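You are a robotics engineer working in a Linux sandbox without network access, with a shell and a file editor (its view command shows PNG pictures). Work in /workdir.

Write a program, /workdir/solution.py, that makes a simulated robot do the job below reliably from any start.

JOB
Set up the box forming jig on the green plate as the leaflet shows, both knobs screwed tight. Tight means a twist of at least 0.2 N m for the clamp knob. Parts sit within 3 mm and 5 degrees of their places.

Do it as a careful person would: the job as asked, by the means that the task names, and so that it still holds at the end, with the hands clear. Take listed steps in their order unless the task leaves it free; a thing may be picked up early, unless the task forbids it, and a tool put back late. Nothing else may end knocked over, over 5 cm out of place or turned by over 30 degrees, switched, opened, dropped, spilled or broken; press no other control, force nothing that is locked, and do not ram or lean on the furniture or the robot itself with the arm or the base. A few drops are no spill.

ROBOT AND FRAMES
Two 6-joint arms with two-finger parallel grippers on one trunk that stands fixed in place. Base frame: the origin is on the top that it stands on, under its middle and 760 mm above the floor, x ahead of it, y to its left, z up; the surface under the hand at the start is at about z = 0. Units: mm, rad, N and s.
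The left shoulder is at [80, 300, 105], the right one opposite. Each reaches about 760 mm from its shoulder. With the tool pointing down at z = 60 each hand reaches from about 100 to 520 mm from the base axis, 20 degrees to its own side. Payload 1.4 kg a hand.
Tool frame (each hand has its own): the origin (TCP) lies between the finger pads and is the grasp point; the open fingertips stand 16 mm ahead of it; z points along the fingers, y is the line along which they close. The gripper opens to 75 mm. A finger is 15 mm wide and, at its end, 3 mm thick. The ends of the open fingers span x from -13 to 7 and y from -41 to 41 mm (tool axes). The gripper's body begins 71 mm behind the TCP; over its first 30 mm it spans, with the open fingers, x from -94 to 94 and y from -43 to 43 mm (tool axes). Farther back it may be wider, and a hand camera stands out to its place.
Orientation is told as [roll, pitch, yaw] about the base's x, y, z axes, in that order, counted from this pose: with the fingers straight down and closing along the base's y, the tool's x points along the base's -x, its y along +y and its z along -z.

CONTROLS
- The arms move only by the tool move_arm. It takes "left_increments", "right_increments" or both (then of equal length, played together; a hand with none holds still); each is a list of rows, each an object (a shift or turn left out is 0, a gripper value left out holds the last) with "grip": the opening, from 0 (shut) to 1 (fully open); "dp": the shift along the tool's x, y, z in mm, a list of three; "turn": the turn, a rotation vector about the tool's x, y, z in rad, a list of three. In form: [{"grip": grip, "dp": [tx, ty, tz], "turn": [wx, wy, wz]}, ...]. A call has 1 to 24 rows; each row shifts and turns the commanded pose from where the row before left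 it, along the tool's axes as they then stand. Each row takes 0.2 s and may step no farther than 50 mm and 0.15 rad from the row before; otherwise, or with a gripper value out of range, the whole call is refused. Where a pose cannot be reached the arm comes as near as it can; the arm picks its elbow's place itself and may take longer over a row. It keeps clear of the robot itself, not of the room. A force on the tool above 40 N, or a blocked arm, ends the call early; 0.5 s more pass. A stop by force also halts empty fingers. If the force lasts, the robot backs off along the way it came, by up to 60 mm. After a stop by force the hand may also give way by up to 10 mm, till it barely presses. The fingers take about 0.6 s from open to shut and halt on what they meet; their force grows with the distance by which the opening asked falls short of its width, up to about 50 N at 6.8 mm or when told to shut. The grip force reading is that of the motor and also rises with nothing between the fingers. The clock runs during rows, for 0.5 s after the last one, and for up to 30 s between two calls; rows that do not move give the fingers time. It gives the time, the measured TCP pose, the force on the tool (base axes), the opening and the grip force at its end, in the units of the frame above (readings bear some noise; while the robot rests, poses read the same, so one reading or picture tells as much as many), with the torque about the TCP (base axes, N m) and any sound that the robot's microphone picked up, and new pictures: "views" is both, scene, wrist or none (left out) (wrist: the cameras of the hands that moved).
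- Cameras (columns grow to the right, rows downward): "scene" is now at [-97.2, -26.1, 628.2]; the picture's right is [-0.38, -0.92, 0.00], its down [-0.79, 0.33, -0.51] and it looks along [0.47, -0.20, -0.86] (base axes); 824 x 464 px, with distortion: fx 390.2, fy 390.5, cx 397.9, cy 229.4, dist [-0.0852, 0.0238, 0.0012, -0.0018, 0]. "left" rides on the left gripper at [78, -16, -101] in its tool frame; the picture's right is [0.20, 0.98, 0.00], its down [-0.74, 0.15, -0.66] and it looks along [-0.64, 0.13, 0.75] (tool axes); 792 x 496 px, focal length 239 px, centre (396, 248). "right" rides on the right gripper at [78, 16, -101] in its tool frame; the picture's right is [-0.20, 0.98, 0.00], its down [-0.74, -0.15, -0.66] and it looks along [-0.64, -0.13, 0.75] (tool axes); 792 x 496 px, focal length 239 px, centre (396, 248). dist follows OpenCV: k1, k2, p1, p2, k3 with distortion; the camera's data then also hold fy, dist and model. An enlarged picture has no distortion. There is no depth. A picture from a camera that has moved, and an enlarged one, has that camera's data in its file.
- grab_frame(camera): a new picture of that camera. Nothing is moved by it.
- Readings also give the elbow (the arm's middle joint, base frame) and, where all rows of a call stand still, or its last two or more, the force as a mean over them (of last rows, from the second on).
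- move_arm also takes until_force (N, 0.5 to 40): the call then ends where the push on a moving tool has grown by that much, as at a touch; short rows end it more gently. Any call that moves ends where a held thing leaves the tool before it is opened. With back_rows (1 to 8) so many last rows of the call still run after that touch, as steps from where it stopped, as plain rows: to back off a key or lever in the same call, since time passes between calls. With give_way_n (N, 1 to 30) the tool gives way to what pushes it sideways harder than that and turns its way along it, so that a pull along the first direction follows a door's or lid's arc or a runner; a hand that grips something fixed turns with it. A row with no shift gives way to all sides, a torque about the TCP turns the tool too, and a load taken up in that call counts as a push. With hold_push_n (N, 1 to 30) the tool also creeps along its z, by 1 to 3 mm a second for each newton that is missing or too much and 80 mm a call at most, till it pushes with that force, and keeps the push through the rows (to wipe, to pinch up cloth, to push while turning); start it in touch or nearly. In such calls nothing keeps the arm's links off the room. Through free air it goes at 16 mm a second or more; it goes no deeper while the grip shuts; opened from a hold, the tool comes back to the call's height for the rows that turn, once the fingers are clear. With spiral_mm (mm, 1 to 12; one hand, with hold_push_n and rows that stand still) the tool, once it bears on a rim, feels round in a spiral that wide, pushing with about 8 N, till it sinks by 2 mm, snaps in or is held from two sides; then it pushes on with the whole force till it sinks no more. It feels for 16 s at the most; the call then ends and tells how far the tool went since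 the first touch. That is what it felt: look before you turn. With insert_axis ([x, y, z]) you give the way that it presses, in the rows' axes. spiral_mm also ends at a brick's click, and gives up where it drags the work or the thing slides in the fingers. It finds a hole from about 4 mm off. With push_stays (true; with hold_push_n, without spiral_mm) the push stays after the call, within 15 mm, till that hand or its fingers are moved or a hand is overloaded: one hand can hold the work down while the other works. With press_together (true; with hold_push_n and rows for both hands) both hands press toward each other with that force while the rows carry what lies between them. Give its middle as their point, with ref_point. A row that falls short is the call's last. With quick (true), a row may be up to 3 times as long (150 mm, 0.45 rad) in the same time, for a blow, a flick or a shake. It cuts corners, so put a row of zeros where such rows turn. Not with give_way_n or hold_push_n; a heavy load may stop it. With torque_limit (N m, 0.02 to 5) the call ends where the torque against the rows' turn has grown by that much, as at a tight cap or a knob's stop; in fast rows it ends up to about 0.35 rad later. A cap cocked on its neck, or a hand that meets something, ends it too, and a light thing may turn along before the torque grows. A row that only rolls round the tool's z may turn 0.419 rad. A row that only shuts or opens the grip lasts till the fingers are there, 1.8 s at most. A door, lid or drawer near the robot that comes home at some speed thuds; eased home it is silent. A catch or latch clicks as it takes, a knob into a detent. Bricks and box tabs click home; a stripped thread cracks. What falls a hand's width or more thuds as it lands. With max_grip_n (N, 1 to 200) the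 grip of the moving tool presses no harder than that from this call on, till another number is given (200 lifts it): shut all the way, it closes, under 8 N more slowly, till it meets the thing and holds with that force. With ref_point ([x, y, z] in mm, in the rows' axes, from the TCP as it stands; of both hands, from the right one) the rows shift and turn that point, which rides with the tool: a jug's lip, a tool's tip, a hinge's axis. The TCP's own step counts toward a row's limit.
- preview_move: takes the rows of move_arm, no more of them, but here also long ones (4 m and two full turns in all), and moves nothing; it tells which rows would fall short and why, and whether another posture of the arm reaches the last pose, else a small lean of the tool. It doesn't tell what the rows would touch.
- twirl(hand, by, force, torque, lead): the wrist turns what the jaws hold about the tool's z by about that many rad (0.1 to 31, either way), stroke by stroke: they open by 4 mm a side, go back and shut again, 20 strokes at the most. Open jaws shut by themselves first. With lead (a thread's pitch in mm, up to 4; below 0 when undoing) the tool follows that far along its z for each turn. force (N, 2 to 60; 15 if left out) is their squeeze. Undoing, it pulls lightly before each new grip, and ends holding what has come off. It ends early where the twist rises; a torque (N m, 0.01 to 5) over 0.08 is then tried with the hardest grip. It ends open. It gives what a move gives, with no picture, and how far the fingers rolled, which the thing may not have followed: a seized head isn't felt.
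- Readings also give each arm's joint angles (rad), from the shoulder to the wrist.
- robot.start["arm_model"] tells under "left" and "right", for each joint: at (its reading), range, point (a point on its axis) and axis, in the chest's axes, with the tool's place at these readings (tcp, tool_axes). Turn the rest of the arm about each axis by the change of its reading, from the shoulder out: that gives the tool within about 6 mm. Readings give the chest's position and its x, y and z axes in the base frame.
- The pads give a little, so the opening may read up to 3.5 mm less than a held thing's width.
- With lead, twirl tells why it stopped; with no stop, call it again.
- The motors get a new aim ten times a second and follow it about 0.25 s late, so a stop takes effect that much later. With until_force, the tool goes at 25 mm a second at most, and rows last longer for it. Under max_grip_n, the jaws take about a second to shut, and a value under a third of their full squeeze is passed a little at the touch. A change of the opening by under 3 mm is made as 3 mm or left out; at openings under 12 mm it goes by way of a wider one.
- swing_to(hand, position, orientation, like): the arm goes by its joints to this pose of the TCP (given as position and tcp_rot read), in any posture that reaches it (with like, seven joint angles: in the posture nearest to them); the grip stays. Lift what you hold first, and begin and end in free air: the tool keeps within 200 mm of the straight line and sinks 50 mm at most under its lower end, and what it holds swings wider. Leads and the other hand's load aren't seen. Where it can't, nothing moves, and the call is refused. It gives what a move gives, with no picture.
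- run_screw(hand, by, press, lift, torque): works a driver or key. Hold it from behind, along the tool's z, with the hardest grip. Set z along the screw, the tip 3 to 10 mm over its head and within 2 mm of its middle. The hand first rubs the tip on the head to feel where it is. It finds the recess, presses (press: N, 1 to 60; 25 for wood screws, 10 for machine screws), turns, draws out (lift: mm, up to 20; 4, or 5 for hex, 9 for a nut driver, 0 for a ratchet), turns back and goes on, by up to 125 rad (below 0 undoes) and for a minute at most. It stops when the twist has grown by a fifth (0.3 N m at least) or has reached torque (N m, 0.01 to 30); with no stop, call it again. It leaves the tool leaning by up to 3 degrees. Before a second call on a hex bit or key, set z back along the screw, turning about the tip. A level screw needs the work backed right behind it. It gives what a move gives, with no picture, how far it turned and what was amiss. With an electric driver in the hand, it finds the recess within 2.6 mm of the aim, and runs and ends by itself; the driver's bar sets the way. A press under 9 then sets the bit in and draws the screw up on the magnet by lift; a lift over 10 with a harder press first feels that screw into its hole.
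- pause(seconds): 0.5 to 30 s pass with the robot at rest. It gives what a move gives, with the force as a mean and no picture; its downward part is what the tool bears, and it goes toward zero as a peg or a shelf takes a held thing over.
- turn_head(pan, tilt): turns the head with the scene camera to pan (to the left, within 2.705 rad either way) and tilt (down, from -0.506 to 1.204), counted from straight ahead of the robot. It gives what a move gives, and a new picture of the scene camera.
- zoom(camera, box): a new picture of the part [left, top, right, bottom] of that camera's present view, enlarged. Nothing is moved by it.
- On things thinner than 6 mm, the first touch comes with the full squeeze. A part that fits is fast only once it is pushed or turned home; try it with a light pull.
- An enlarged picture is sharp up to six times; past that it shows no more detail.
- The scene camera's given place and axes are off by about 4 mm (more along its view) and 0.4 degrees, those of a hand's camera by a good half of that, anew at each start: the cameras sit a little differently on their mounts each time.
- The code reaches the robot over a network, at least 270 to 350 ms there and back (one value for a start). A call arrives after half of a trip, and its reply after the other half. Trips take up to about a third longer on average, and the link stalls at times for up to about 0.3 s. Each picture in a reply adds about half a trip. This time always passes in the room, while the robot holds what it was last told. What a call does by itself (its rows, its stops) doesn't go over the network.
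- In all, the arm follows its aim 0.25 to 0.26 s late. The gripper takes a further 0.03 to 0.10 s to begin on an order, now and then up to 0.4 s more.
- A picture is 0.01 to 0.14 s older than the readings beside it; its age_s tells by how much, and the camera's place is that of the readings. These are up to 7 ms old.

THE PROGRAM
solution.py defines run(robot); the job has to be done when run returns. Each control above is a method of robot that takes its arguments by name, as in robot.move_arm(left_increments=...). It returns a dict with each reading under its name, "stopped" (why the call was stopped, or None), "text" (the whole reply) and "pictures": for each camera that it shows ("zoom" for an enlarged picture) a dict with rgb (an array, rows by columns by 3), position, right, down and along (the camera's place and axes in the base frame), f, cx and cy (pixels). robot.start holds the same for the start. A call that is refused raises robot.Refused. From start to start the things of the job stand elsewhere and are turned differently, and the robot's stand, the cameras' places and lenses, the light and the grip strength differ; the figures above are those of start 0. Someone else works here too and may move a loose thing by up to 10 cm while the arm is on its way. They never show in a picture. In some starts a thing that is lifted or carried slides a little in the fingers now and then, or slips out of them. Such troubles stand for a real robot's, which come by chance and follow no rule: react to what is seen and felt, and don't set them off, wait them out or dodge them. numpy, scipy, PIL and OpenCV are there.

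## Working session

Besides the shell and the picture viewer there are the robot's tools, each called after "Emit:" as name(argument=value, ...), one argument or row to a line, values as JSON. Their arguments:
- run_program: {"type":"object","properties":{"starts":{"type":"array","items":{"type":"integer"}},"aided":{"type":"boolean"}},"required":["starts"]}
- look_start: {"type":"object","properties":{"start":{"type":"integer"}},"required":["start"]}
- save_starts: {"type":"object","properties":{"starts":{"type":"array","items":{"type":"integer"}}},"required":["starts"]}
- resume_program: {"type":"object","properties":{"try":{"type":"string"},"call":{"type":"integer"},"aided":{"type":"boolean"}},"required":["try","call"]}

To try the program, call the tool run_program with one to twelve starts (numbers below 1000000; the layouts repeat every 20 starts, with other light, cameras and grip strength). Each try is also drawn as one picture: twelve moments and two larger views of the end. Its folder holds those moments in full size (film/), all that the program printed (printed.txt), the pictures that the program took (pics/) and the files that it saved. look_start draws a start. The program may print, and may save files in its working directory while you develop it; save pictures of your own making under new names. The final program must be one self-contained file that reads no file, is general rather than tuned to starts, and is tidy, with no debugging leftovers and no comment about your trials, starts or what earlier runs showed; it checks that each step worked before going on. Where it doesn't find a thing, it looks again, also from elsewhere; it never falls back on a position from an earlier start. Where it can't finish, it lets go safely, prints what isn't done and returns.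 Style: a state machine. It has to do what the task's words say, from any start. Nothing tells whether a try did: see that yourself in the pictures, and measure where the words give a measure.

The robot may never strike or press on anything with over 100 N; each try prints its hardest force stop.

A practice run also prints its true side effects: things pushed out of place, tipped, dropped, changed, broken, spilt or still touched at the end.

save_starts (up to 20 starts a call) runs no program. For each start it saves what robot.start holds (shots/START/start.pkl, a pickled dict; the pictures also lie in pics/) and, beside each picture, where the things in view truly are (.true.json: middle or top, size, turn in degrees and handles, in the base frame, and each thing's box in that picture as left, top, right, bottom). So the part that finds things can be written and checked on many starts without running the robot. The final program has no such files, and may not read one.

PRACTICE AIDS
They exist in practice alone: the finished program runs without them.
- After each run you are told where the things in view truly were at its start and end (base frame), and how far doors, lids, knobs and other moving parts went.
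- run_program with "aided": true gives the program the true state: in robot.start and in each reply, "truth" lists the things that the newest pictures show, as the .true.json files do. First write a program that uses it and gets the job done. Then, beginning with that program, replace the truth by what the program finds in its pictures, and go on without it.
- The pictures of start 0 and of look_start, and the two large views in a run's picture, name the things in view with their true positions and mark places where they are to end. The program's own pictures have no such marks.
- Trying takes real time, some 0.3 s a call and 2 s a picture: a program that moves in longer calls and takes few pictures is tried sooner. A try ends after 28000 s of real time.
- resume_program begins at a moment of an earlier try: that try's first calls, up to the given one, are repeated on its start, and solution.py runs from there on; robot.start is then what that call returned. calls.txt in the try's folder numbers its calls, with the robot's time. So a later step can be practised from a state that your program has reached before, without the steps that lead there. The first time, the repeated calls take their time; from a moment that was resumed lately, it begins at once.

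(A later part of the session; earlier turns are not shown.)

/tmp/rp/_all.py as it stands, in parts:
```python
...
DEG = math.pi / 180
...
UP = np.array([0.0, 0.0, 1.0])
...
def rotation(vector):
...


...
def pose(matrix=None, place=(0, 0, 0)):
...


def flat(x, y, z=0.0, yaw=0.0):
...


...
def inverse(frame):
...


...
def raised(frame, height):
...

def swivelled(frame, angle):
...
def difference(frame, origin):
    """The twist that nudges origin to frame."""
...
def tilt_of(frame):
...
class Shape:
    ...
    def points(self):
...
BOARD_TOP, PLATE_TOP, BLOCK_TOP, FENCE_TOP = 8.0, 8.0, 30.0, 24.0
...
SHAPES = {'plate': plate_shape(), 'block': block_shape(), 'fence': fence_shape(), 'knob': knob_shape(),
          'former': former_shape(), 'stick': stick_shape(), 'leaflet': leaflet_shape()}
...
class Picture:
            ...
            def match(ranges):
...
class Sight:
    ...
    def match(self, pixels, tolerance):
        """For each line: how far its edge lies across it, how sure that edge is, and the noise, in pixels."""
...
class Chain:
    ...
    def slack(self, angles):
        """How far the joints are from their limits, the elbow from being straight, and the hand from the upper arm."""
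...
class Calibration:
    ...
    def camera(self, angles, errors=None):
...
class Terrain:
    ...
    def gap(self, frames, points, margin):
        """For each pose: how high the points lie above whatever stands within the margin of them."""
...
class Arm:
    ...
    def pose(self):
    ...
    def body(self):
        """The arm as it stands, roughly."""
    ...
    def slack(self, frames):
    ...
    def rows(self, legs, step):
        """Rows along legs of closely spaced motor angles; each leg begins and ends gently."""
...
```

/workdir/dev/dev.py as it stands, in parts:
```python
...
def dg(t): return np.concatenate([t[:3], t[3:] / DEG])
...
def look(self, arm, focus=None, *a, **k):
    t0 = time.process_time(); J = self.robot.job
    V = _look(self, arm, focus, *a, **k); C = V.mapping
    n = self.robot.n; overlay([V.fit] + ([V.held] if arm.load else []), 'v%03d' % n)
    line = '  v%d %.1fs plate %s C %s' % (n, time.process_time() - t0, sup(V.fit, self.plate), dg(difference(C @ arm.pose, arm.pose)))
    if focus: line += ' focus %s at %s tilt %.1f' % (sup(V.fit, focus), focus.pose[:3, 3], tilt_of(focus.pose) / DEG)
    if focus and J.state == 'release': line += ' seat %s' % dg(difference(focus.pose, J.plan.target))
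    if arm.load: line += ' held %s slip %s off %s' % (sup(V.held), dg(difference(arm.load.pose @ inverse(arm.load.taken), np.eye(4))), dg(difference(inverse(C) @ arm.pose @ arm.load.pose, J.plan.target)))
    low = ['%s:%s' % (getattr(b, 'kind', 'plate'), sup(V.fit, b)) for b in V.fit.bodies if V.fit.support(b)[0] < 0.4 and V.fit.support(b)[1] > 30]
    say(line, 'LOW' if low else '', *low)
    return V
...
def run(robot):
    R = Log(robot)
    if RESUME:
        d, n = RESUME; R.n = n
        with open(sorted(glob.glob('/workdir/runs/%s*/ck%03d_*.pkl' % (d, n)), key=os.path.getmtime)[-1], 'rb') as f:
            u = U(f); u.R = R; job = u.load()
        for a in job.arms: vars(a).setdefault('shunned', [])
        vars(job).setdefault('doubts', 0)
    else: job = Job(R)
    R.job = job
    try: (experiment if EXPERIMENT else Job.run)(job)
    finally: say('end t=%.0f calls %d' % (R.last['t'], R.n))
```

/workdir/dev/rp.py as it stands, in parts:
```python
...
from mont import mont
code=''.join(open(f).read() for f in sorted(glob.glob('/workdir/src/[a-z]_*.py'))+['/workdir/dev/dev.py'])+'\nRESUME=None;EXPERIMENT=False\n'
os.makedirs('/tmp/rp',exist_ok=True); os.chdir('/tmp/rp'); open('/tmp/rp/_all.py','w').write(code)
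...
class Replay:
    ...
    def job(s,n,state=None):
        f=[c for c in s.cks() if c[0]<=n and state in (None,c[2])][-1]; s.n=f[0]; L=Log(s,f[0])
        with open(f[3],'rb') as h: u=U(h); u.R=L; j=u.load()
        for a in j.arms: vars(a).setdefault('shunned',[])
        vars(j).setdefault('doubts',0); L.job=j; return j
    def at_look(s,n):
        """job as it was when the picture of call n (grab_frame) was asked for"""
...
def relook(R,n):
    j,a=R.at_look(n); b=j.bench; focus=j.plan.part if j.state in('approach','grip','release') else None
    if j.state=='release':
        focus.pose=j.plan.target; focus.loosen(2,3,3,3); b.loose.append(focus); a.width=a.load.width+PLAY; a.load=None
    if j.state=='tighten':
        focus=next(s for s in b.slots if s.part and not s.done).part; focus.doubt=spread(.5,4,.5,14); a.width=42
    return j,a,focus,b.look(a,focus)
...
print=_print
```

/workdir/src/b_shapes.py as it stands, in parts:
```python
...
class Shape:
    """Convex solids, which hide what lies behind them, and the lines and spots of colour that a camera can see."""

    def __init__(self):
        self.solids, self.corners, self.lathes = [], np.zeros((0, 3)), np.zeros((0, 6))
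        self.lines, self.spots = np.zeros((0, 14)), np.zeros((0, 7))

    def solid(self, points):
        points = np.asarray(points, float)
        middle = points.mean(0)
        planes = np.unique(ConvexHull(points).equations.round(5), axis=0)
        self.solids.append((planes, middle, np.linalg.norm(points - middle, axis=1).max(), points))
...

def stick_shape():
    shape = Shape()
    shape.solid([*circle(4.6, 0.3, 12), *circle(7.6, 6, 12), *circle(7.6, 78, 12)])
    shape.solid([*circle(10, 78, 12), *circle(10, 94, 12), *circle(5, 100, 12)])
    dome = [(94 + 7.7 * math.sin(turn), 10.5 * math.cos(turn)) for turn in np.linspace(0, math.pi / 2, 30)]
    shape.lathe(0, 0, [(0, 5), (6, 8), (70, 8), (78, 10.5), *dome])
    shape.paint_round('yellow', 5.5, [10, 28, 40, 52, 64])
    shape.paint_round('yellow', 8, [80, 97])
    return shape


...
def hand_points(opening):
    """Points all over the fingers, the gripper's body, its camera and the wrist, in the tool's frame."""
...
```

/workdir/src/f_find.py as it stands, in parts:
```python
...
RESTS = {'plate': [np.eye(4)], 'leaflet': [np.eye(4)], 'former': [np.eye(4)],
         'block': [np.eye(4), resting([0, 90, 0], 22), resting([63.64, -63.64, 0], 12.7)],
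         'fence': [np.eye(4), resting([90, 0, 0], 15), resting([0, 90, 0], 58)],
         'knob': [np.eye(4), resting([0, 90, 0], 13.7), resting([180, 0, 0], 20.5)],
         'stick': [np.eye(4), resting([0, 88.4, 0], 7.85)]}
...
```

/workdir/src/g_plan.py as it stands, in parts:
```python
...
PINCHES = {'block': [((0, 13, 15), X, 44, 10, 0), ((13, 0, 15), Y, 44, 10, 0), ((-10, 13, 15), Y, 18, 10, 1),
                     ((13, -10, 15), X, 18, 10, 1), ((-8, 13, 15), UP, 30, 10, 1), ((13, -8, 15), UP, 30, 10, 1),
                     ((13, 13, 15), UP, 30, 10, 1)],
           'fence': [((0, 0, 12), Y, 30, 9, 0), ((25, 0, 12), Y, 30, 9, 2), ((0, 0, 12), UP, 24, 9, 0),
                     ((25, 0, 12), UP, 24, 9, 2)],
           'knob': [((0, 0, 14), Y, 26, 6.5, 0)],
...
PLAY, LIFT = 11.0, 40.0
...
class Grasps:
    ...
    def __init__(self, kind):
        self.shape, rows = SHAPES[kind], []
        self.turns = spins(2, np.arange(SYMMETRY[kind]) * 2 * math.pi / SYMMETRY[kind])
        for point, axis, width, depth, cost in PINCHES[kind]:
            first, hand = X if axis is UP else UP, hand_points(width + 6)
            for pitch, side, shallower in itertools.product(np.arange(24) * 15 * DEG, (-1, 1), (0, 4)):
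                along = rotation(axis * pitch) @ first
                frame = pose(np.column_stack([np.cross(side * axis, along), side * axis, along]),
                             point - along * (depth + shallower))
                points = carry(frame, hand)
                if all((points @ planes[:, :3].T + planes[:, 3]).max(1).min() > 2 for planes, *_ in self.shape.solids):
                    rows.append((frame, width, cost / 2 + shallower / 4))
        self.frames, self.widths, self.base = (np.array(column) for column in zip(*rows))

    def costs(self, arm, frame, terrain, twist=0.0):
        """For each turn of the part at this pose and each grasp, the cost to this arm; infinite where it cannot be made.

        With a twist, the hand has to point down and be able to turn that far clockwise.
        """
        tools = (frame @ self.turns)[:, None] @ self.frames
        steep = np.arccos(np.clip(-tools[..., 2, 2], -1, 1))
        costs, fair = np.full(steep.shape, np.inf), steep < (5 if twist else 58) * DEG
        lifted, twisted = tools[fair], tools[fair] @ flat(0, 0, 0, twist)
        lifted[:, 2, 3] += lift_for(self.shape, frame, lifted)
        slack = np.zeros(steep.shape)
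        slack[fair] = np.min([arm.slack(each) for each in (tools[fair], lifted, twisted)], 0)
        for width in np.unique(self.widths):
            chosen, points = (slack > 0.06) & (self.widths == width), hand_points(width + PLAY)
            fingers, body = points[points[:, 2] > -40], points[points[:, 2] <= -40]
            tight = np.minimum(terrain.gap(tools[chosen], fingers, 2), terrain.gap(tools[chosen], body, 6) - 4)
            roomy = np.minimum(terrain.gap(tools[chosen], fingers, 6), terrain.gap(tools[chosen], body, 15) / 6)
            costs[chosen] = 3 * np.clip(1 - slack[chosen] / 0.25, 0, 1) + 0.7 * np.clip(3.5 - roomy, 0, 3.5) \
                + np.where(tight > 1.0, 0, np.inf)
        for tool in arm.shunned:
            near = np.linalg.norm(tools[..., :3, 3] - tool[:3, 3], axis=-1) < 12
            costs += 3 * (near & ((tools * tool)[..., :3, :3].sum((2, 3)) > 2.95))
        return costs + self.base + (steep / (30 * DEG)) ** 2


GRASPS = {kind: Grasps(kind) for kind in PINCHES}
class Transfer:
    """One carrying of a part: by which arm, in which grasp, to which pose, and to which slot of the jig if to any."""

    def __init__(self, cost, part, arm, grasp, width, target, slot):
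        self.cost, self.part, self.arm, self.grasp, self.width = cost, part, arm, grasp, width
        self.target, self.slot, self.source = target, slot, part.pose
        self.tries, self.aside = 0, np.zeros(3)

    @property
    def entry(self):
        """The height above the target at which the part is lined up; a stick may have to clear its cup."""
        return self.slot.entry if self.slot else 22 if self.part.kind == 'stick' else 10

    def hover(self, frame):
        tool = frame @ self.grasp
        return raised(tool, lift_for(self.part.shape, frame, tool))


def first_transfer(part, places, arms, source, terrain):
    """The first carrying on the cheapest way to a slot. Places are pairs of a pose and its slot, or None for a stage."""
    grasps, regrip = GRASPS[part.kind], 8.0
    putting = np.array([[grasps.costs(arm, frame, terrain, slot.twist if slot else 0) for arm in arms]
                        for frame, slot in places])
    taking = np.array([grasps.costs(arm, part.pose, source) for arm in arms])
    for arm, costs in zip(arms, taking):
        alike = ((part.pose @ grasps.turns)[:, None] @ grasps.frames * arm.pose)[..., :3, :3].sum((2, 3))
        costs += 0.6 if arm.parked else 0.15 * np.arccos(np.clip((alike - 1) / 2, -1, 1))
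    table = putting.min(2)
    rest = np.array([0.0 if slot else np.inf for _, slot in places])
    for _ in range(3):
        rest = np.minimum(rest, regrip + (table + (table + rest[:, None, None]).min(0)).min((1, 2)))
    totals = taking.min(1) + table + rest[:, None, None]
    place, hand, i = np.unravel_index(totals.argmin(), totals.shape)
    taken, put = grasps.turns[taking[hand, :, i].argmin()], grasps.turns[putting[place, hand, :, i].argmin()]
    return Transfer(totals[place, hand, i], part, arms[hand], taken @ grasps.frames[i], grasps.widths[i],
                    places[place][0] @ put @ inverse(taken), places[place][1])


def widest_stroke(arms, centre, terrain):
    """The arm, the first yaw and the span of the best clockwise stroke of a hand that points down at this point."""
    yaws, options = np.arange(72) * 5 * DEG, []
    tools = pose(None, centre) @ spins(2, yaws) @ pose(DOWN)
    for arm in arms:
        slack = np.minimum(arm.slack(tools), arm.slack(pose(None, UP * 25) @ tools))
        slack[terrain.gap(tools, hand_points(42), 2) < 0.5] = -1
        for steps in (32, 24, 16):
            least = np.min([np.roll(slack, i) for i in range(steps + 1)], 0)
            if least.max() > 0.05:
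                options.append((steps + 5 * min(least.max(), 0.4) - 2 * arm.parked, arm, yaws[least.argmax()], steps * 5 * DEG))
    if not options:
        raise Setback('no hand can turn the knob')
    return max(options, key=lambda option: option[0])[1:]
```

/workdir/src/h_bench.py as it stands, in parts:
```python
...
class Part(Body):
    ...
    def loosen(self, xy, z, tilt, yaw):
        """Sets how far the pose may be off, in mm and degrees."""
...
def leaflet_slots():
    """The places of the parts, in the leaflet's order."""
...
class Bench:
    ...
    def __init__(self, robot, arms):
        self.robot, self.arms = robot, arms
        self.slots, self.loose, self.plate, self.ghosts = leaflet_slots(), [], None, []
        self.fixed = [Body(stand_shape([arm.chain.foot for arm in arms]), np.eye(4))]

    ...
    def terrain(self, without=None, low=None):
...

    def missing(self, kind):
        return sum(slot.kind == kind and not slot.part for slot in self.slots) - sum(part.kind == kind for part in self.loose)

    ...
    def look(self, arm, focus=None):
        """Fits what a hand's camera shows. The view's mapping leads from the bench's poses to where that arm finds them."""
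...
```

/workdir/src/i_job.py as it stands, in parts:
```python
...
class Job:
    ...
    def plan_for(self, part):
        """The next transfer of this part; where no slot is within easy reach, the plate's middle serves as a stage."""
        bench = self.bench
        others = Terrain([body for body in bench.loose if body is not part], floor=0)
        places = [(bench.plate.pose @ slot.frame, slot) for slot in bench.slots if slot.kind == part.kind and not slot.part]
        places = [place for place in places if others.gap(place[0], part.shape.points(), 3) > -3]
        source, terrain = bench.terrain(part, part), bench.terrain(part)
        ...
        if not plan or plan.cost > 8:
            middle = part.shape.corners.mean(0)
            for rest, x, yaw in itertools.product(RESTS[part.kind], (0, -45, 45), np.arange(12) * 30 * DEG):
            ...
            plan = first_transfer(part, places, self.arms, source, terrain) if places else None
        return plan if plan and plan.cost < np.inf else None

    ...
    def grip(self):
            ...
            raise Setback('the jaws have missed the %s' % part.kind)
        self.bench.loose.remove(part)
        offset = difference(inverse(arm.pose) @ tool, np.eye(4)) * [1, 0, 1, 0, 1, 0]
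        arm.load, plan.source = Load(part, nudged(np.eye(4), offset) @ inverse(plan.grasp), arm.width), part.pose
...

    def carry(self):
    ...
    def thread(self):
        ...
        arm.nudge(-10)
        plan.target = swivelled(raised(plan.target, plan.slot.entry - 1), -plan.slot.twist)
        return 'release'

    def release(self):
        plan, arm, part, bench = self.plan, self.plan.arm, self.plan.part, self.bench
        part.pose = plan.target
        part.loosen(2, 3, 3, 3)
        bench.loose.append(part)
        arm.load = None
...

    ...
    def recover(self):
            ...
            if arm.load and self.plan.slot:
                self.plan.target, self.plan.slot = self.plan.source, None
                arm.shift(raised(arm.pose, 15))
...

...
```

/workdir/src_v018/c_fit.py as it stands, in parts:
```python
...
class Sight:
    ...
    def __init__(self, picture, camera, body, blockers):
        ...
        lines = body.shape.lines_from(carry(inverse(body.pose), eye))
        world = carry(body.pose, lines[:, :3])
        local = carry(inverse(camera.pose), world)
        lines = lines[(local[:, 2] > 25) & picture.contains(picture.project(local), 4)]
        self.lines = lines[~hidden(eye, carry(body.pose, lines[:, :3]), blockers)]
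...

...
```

```bash
cd /workdir && python3 - <<'E'
def sub(f,a,b,n=1):
    s=open(f).read(); assert s.count(a)>=1,(f,a); open(f,'w').write(s.replace(a,b) if n==0 else s.replace(a,b,n))
f='src/b_shapes.py'
sub(f,'''and the lines and spots of colour that a camera can see."""
''','''and the lines and spots of colour that a camera can see."""
    sunk = -np.inf
''')
sub(f,'''def stick_shape():
    shape = Shape()
''','''def stick_shape():
    """Where it stands upright, its tip is sunk in a cup or in the socket."""
    shape = Shape()
    shape.sunk = 12.0
''')
sub('src/c_fit.py','''        world = carry(body.pose, lines[:, :3])
        local = carry(inverse(camera.pose), world)
''','''        lines = lines[(lines[:, 2] > body.shape.sunk) | (tilt_of(body.pose) > 20 * DEG)]
        local = carry(inverse(camera.pose) @ body.pose, lines[:, :3])
''')
E
cat > /tmp/a.py <<'E'
exec(open('/workdir/dev/rp.py').read())
R=Replay('018_start57')
j,a=R.at_look(406); b=j.bench
k=j.plan.part; k.pose=flat(179,-233,0,math.pi)@RESTS['knob'][1]; k.pose[2,3]=18; k.loosen(3,4,4,4)
V=b.look(a,k)
G=GRASPS['knob']; src=b.terrain(k,k)
for a in j.arms:
    c=G.costs(a,k.pose,src); print(a.name,np.isfinite(c).sum(),c.min())
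    tools=(k.pose@G.turns)[:,None]@G.frames
    steep=np.degrees(np.arccos(-tools[...,2,2])); sl=a.slack(tools); lifted=tools.copy(); lifted[...,2,3]+=40; sl2=a.slack(lifted)
    pts=hand_points(26+PLAY); f,bd=pts[pts[:,2]>-40],pts[pts[:,2]<=-40]
    g1=src.gap(tools,f,2); g2=src.gap(tools,bd,6)-4
    for t,i in zip(*np.nonzero((steep<58)&(np.minimum(sl,sl2)>-0.1)&(abs(tools[...,2,1])<0.13)&(np.arange(24)[:,None]<12)&(g2>-30))): print(t,i,'steep %.0f slack %.2f %.2f gap %.1f %.1f cost %.1f'%(steep[t,i],sl[t,i],sl2[t,i],g1[t,i],g2[t,i],c[t,i]),tools[t,i,:3,2].round(1),tools[t,i,:3,0].round(1))
E
python3 /tmp/a.py 2>&1 | cut -c1-320 | tail -40
```

```text
left 0 inf
right 8 2.6039161821565178
0 13 steep 45 slack 0.28 0.12 gap 0.7 -27.8 cost inf [-0.7  0.1 -0.7] [-0.7 -0.1  0.7]
0 16 steep 31 slack 0.24 0.25 gap -2.1 0.4 cost inf [-0.5  0.1 -0.9] [-0.9 -0.   0.5]
0 17 steep 31 slack 0.25 0.24 gap 1.3 3.8 cost 3.8 [-0.5  0.1 -0.9] [-0.9 -0.   0.5]
0 20 steep 16 slack 0.15 0.22 gap -1.4 -2.6 cost inf [-0.3  0.1 -1. ] [-1.  -0.   0.3]
0 21 steep 16 slack 0.16 0.23 gap 2.4 1.2 cost 4.7 [-0.3  0.1 -1. ] [-1.  -0.   0.3]
0 24 steep 6 slack 0.08 0.18 gap 0.1 -25.6 cost inf [ 0.   0.1 -1. ] [-1.  0.  0.]
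0 25 steep 6 slack 0.08 0.19 gap 4.0 -21.6 cost inf [ 0.   0.1 -1. ] [-1.  0.  0.]
```

```bash
cd /workdir && cat >> /tmp/a.py <<'E'
terrain=b.terrain(k); part=k
print([(p.kind,p.pose[:3,3]) for p in b.loose])
tk=np.array([G.costs(a,k.pose,src) for a in j.arms]).min(1); print('take',np.flatnonzero(np.isfinite(tk[1])))
middle=part.shape.corners.mean(0)
for r,rest in enumerate(RESTS['knob']):
    got=set(); n=0
    for x,yaw in itertools.product((0,-45,45),np.arange(12)*30*DEG):
        frame = b.plate.pose @ flat(x, 0, PLATE_TOP, yaw) @ flat(*-carry(rest, middle)[:2]) @ rest
        g=terrain.gap(raised(frame, 2), part.shape.points(), 7)
        if g>0:
            n+=1
            for a in j.arms: got|=set(np.flatnonzero(np.isfinite(G.costs(a,frame,terrain).min(0))).tolist())
    print(r,n,g,sorted(got))
for s in b.slots:
    if s.kind=='knob' and not s.part: print([np.flatnonzero(np.isfinite(G.costs(a,b.plate.pose@s.frame,terrain,.9).min(0))) for a in j.arms])
E
python3 /tmp/a.py 2>&1 | cut -c1-420 | tail -7
```

```text
0 25 steep 6 slack 0.08 0.19 gap 4.0 -21.6 cost inf [ 0.   0.1 -1. ] [-1.  0.  0.]
[('former', array([ 356.1, -347.5,    5.1])), ('stick', array([ 209.9, -357.3,   45.9])), ('knob', array([ 179.4, -232.5,   16.1]))]
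take [17 21 25 75 79 83]
0 36 2.0002612463118297 [38, 39, 40, 41, 42, 43, 44, 45, 46, 47, 48, 49, 50, 51, 52, 53, 54, 55, 56, 57, 58, 59, 60, 61]
1 36 3.209443027111826 [14, 15, 16, 17, 18, 19, 20, 21, 22, 23, 24, 25, 26, 27, 28, 29, 30, 31, 32, 33, 34, 35, 36, 37, 62, 63, 64, 65, 66, 67, 68, 69, 70, 71, 72, 73, 74, 75, 76, 77, 78, 79, 80, 81, 82, 83, 84, 85]
2 36 2.3002379368590375 [1, 3]
[array([], dtype=int64), array([48, 49, 50, 51])]
```

```bash
cd /workdir && python3 - <<'E'
def sub(f,a,b,n=1):
    s=open(f).read(); assert s.count(a)>=1,(f,a); open(f,'w').write(s.replace(a,b) if n==0 else s.replace(a,b,n))
f='src/g_plan.py'
sub(f,'''        self.shape, rows = SHAPES[kind], []
''','''        self.shape, rows = SHAPES[kind], {}
''')
sub(f,'''        for point, axis, width, depth, cost in PINCHES[kind]:
            first, hand = X if axis is UP else UP, hand_points(width + 6)
            for pitch, side, shallower in itertools.product(np.arange(24) * 15 * DEG, (-1, 1), (0, 4)):
                along = rotation(axis * pitch) @ first
''','''        for pinch, (point, axis, width, depth, cost) in enumerate(PINCHES[kind]):
            first, hand = X if axis is UP else UP, hand_points(width + 6)
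            for pitch, side, shallower in itertools.product(range(0, 360, 15), (-1, 1), (0, 4)):
                along = rotation(axis * pitch * DEG) @ first
''')
sub(f,'''                    rows.append((frame, width, cost / 2 + shallower / 4))
        self.frames, self.widths, self.base = (np.array(column) for column in zip(*rows))
''','''                    rows[pitch, pinch, side, shallower] = frame, width, cost / 2 + shallower / 4
        self.frames, self.widths, self.base = (np.array(column) for column in zip(*rows.values()))
        index = {key: i for i, key in enumerate(rows)}
        self.neighbours = np.array([[index.get(((key[0] + step) % 360, *key[1:]), i) for step in (0, -15, 15)]
                                    for key, i in index.items()])
''')
sub(f,"steep < (5 if twist else 58) * DEG","steep < (5 if twist else 65) * DEG")
sub(f,'''    def __init__(self, cost, part, arm, grasp, width, target, slot):
        self.cost, self.part, self.arm, self.grasp, self.width = cost, part, arm, grasp, width
        self.target, self.slot, self.source = target, slot, part.pose
''','''    def __init__(self, cost, part, arm, grasp, width, target, outcome, slot):
        self.cost, self.part, self.arm, self.grasp, self.width = cost, part, arm, grasp, width
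        self.target, self.outcome, self.slot, self.source = target, outcome, slot, part.pose
''')
sub(f,'''and to which slot of the jig if to any."""''','''and to which slot of the jig if to any.

    The hand lets go at the target; a part that is let go aslant tips over to the outcome.
    """''')
s=open(f).read()
a=s.index("    table = putting.min(2)"); b=s.index("def widest_stroke")
s=s[:a]+'''    table = putting.min(2)
    squat = [not slot and np.ptp(carry(frame, grasps.shape.corners)[:, 2]) < 45 for frame, slot in places]
    tipping = table[:, :, grasps.neighbours] + np.where(np.array(squat)[:, None, None, None], [0, 3, 3], [0, np.inf, np.inf])
    letting = tipping.min(3)
    rest = np.array([0.0 if slot else np.inf for _, slot in places])
    for _ in range(4):
        rest = np.minimum(rest, regrip + (table + (letting + rest[:, None, None]).min(0)).min((1, 2)))
    totals = taking.min(1) + letting + rest[:, None, None]
    place, hand, i = np.unravel_index(totals.argmin(), totals.shape)
    j = grasps.neighbours[i, tipping[place, hand, i].argmin()]
    taken, put = grasps.turns[taking[hand, :, i].argmin()], grasps.turns[putting[place, hand, :, j].argmin()]
    frame, slot = places[place]
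    grasp, outcome = taken @ grasps.frames[i], frame @ put @ inverse(taken)
    target = frame @ put @ grasps.frames[j] @ inverse(grasp)
    lowest = [carry(each, grasps.shape.corners)[:, 2].min() for each in (outcome, target)]
    return Transfer(totals[place, hand, i], part, arms[hand], grasp, grasps.widths[i], raised(target, lowest[0] - lowest[1]),
                    outcome, slot)


'''+s[b:]
open(f,'w').write(s)
f='src/i_job.py'
s=open(f).read()
a=s.index("            middle = part.shape.corners.mean(0)"); b=s.index("        return plan if plan and plan.cost")
s=s[:a]+'''            places += [(frame, None) for frame in bench.stages(part, terrain)]
            plan = first_transfer(part, places, self.arms, source, terrain) if places else None
'''+s[b:]
open(f,'w').write(s)
sub(f,"where no slot is within easy reach, the plate's middle serves as a stage.","where no slot is within easy reach, it may lead to a stage.")
sub(f,"        part.pose = plan.target\n        part.loosen(2, 3, 3, 3)\n","        part.pose = plan.outcome\n        part.loosen(*((2, 3, 3, 3) if plan.slot else (4, 2, 3, 6)))\n")
sub(f,"plan.target = swivelled(raised(plan.target, plan.slot.entry - 1), -plan.slot.twist)","plan.outcome = swivelled(raised(plan.target, plan.slot.entry - 1), -plan.slot.twist)")
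sub(f,"self.plan.target, self.plan.slot = self.plan.source, None","self.plan.target, self.plan.outcome, self.plan.slot = self.plan.source, self.plan.source, None")
sub(f,'''        self.bench.loose.remove(part)
        offset''','''        self.bench.vacate(part)
        offset''')
f='src/h_bench.py'
sub(f,"self.slots, self.loose, self.plate, self.ghosts = leaflet_slots(), [], None, []","self.slots, self.loose, self.plate, self.ghosts, self.spare = leaflet_slots(), [], None, [], []")
sub(f,'''    def missing(self, kind):''','''    def vacate(self, part):
        """Books a part as taken. Where the former lay, there is room for other parts."""
        self.loose.remove(part)
        if part.kind == 'former' and not self.spare:
            self.spare = [flat(*part.pose[:2, 3], BOARD_TOP * (part.pose[2, 3] > BOARD_TOP / 2))]

    def stages(self, part, terrain):
        """Poses in which a part may be put down to be gripped anew: on the plate's middle or where the former lay."""
        sites = [self.plate.pose @ flat(x, 0, PLATE_TOP) for x in (0, -45, 45)] + self.spare
        rests, middle = RESTS[part.kind][part.kind == 'stick':], part.shape.corners.mean(0)
        frames = [site @ flat(0, 0, 0, yaw) @ flat(*-carry(rest, middle)[:2]) @ rest
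                  for site, rest, yaw in itertools.product(sites, rests, np.arange(12) * 30 * DEG)]
        return [frame for frame in frames if terrain.gap(raised(frame, 2), part.shape.points(), 7) > 0]

    def missing(self, kind):''')
sub('dev/rp.py',"vars(j).setdefault('doubts',0);","vars(j).setdefault('doubts',0); vars(j.bench).setdefault('spare',[]); j.plan and vars(j.plan).setdefault('outcome',j.plan.target);")
sub('dev/rp.py',"focus.pose=j.plan.target;","focus.pose=j.plan.outcome;")
sub('dev/dev.py',"vars(job).setdefault('doubts', 0)","vars(job).setdefault('doubts', 0); vars(job.bench).setdefault('spare', []); job.plan and vars(job.plan).setdefault('outcome', job.plan.target)")
sub('dev/dev.py',"dg(difference(focus.pose, J.plan.target))","dg(difference(focus.pose, J.plan.outcome))")
E
cat > dev/p1.py <<'E'
# planner coverage for fallen parts
exec(open('/workdir/dev/rp.py').read())
rng=np.random.default_rng(int(sys.argv[2]) if len(sys.argv)>2 else 0)
Rs=[Replay('018_start%d'%s) for s in (42,43,50,53)]
def state(R,kind):
    ns=[int(re.match(r'#(\d+)',L[i-1]).group(1)) for L in [open(R.d+'/log.txt').read().split('\n')] for i,l in enumerate(L) if l.startswith('== '+kind)]
    return ns[rng.integers(len(ns))]
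for kind in sys.argv[1].split(','):
  for r,rest in enumerate(RESTS[kind]):
    res=[]; t0=time.time()
    for k in range(8):
        R=Rs[k%4]; f0=[p for p in R.job(30,'choose').bench.loose if p.kind=='former'][0]
        j=R.job(state(R,kind),'choose'); b=j.bench
        if kind=='stick': b.spare=[flat(*f0.pose[:2,3],8)]
        part=[p for p in b.loose if p.kind==kind][0]; part.shape=SHAPES[kind]; a0=part.pose[:2,3]
        for _ in range(200):
            s=rng.uniform(); xy=a0*(1-s)+b.plate.pose[:2,3]*s+rng.normal(0,35,2)
            part.pose=flat(*xy,8,rng.uniform(-3.2,3.2))@rest
            if b.terrain(part).gap(raised(part.pose,2),part.shape.points(),3)>0: break
        seq=''
        for step in range(6):
            p=j.plan_for(part)
            if not p: seq+='X'; break
            seq+=p.arm.name[0]+('t' if np.abs(p.target-p.outcome).max()>0.01 else '')
            if p.slot: seq+='.'; break
            part.pose=p.outcome
        res.append(seq)
    print(kind,r,res,'%.1fs'%((time.time()-t0)/8),flush=True)
E
python3 dev/p1.py knob,stick > /tmp/p1a.txt 2>&1 & python3 dev/p1.py block,fence,former > /tmp/p1b.txt 2>&1; wait; tail -n 8 /tmp/p1a.txt /tmp/p1b.txt
```

```text
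==> /tmp/p1a.txt <==
knob 0 ['r.', 'r.', 'r.', 'r.', 'r.', 'r.', 'r.', 'r.'] 0.3s
knob 1 ['lrtr.', 'rtl.', 'rrtr.', 'rtr.', 'rrtr.', 'rltl.', 'rrtr.', 'rrtr.'] 5.9s
knob 2 ['X', 'X', 'X', 'X', 'X', 'X', 'X', 'X'] 3.4s
stick 0 ['r.', 'r.', 'l.', 'r.', 'r.', 'r.', 'r.', 'r.'] 0.3s
stick 1 ['r.', 'rr.', 'rr.', 'rr.', 'rr.', 'r.', 'rr.', 'r.'] 0.8s

==> /tmp/p1b.txt <==
block 0 ['r.', 'r.', 'r.', 'r.', 'r.', 'r.', 'r.', 'r.'] 0.3s
block 1 ['r.', 'll.', 'rtr.', 'lr.', 'rrr.', 'rl.', 'rl.', 'rr.'] 2.1s
block 2 ['X', 'X', 'X', 'X', 'X', 'X', 'X', 'X'] 1.5s
fence 0 ['r.', 'l.', 'l.', 'r.', 'r.', 'l.', 'l.', 'r.'] 0.3s
fence 1 ['rr.', 'rl.', 'lr.', 'X', 'lr.', 'll.', 'll.', 'rr.'] 1.3s
fence 2 ['r.', 'l.', 'r.', 'r.', 'r.', 'r.', 'rr.', 'lr.'] 0.8s
former 0 ['r.', 'r.', 'r.', 'r.', 'r.', 'r.', 'r.', 'r.'] 0.4s
```

```bash
cd /workdir && ls && wc -l src/* && cat build.sh && ls dev runs | head -100
```

```text
build.sh
dev
out
pics
runs
shots
solution.py
src
src_v018
start0
  118 src/a_geom.py
  284 src/b_shapes.py
  321 src/c_fit.py
  116 src/d_arm.py
  172 src/e_motion.py
  186 src/f_find.py
  135 src/g_plan.py
  288 src/h_bench.py
  356 src/i_job.py
 1976 total
#!/bin/bash
# build.sh [run call [experiment]]   |   build.sh final
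cd /workdir
if [ "$1" = final ]; then cat src/[a-z]_*.py > solution.py; exit; fi
{ cat src/[a-z]_*.py dev/dev.py
  if [ -n "$2" ]; then echo "RESUME = ('$1', $2)"; else echo "RESUME = None"; fi
  if [ -n "$3" ]; then echo "EXPERIMENT = True"; cat dev/$3.py; else echo "EXPERIMENT = False"; fi
} > solution.py
dev:
base.py
cams.pkl
col.py
dev.py
e1.py
e2.py
e3.py
e4.py
e5.py
exp1.py
exp2.py
exp3.py
exp4.py
exp5.py
exp6.py
explib.py
f1.py
f2.py
f3.py
f4.py
f5.py
geo.py
k1.py
k2.py
logw.py
m.py
mont.py
old_arm.py
p1.py
par5.pkl
rp.py
t1.py
t2.py
t3.py
t4.py
t5.py
t6.py
t7.py
t8.py
util.py

runs:
002_start0
003_start12
004_start1
004_start4
004_start5
005_start23
005_start28
006_start20
006_start24
006_start30
006_start33
006_start37
007_start1
008_start1
009_start1
010_start1
011_start1
012_start1
013_start1
014_start1
015_start1
016_start1
017_start40
017_start42
017_start43
017_start44
017_start47
017_start48
017_start50
017_start57
018_start42
018_start43
018_start44
018_start47
018_start50
018_start51
018_start53
018_start57
019_start44
```

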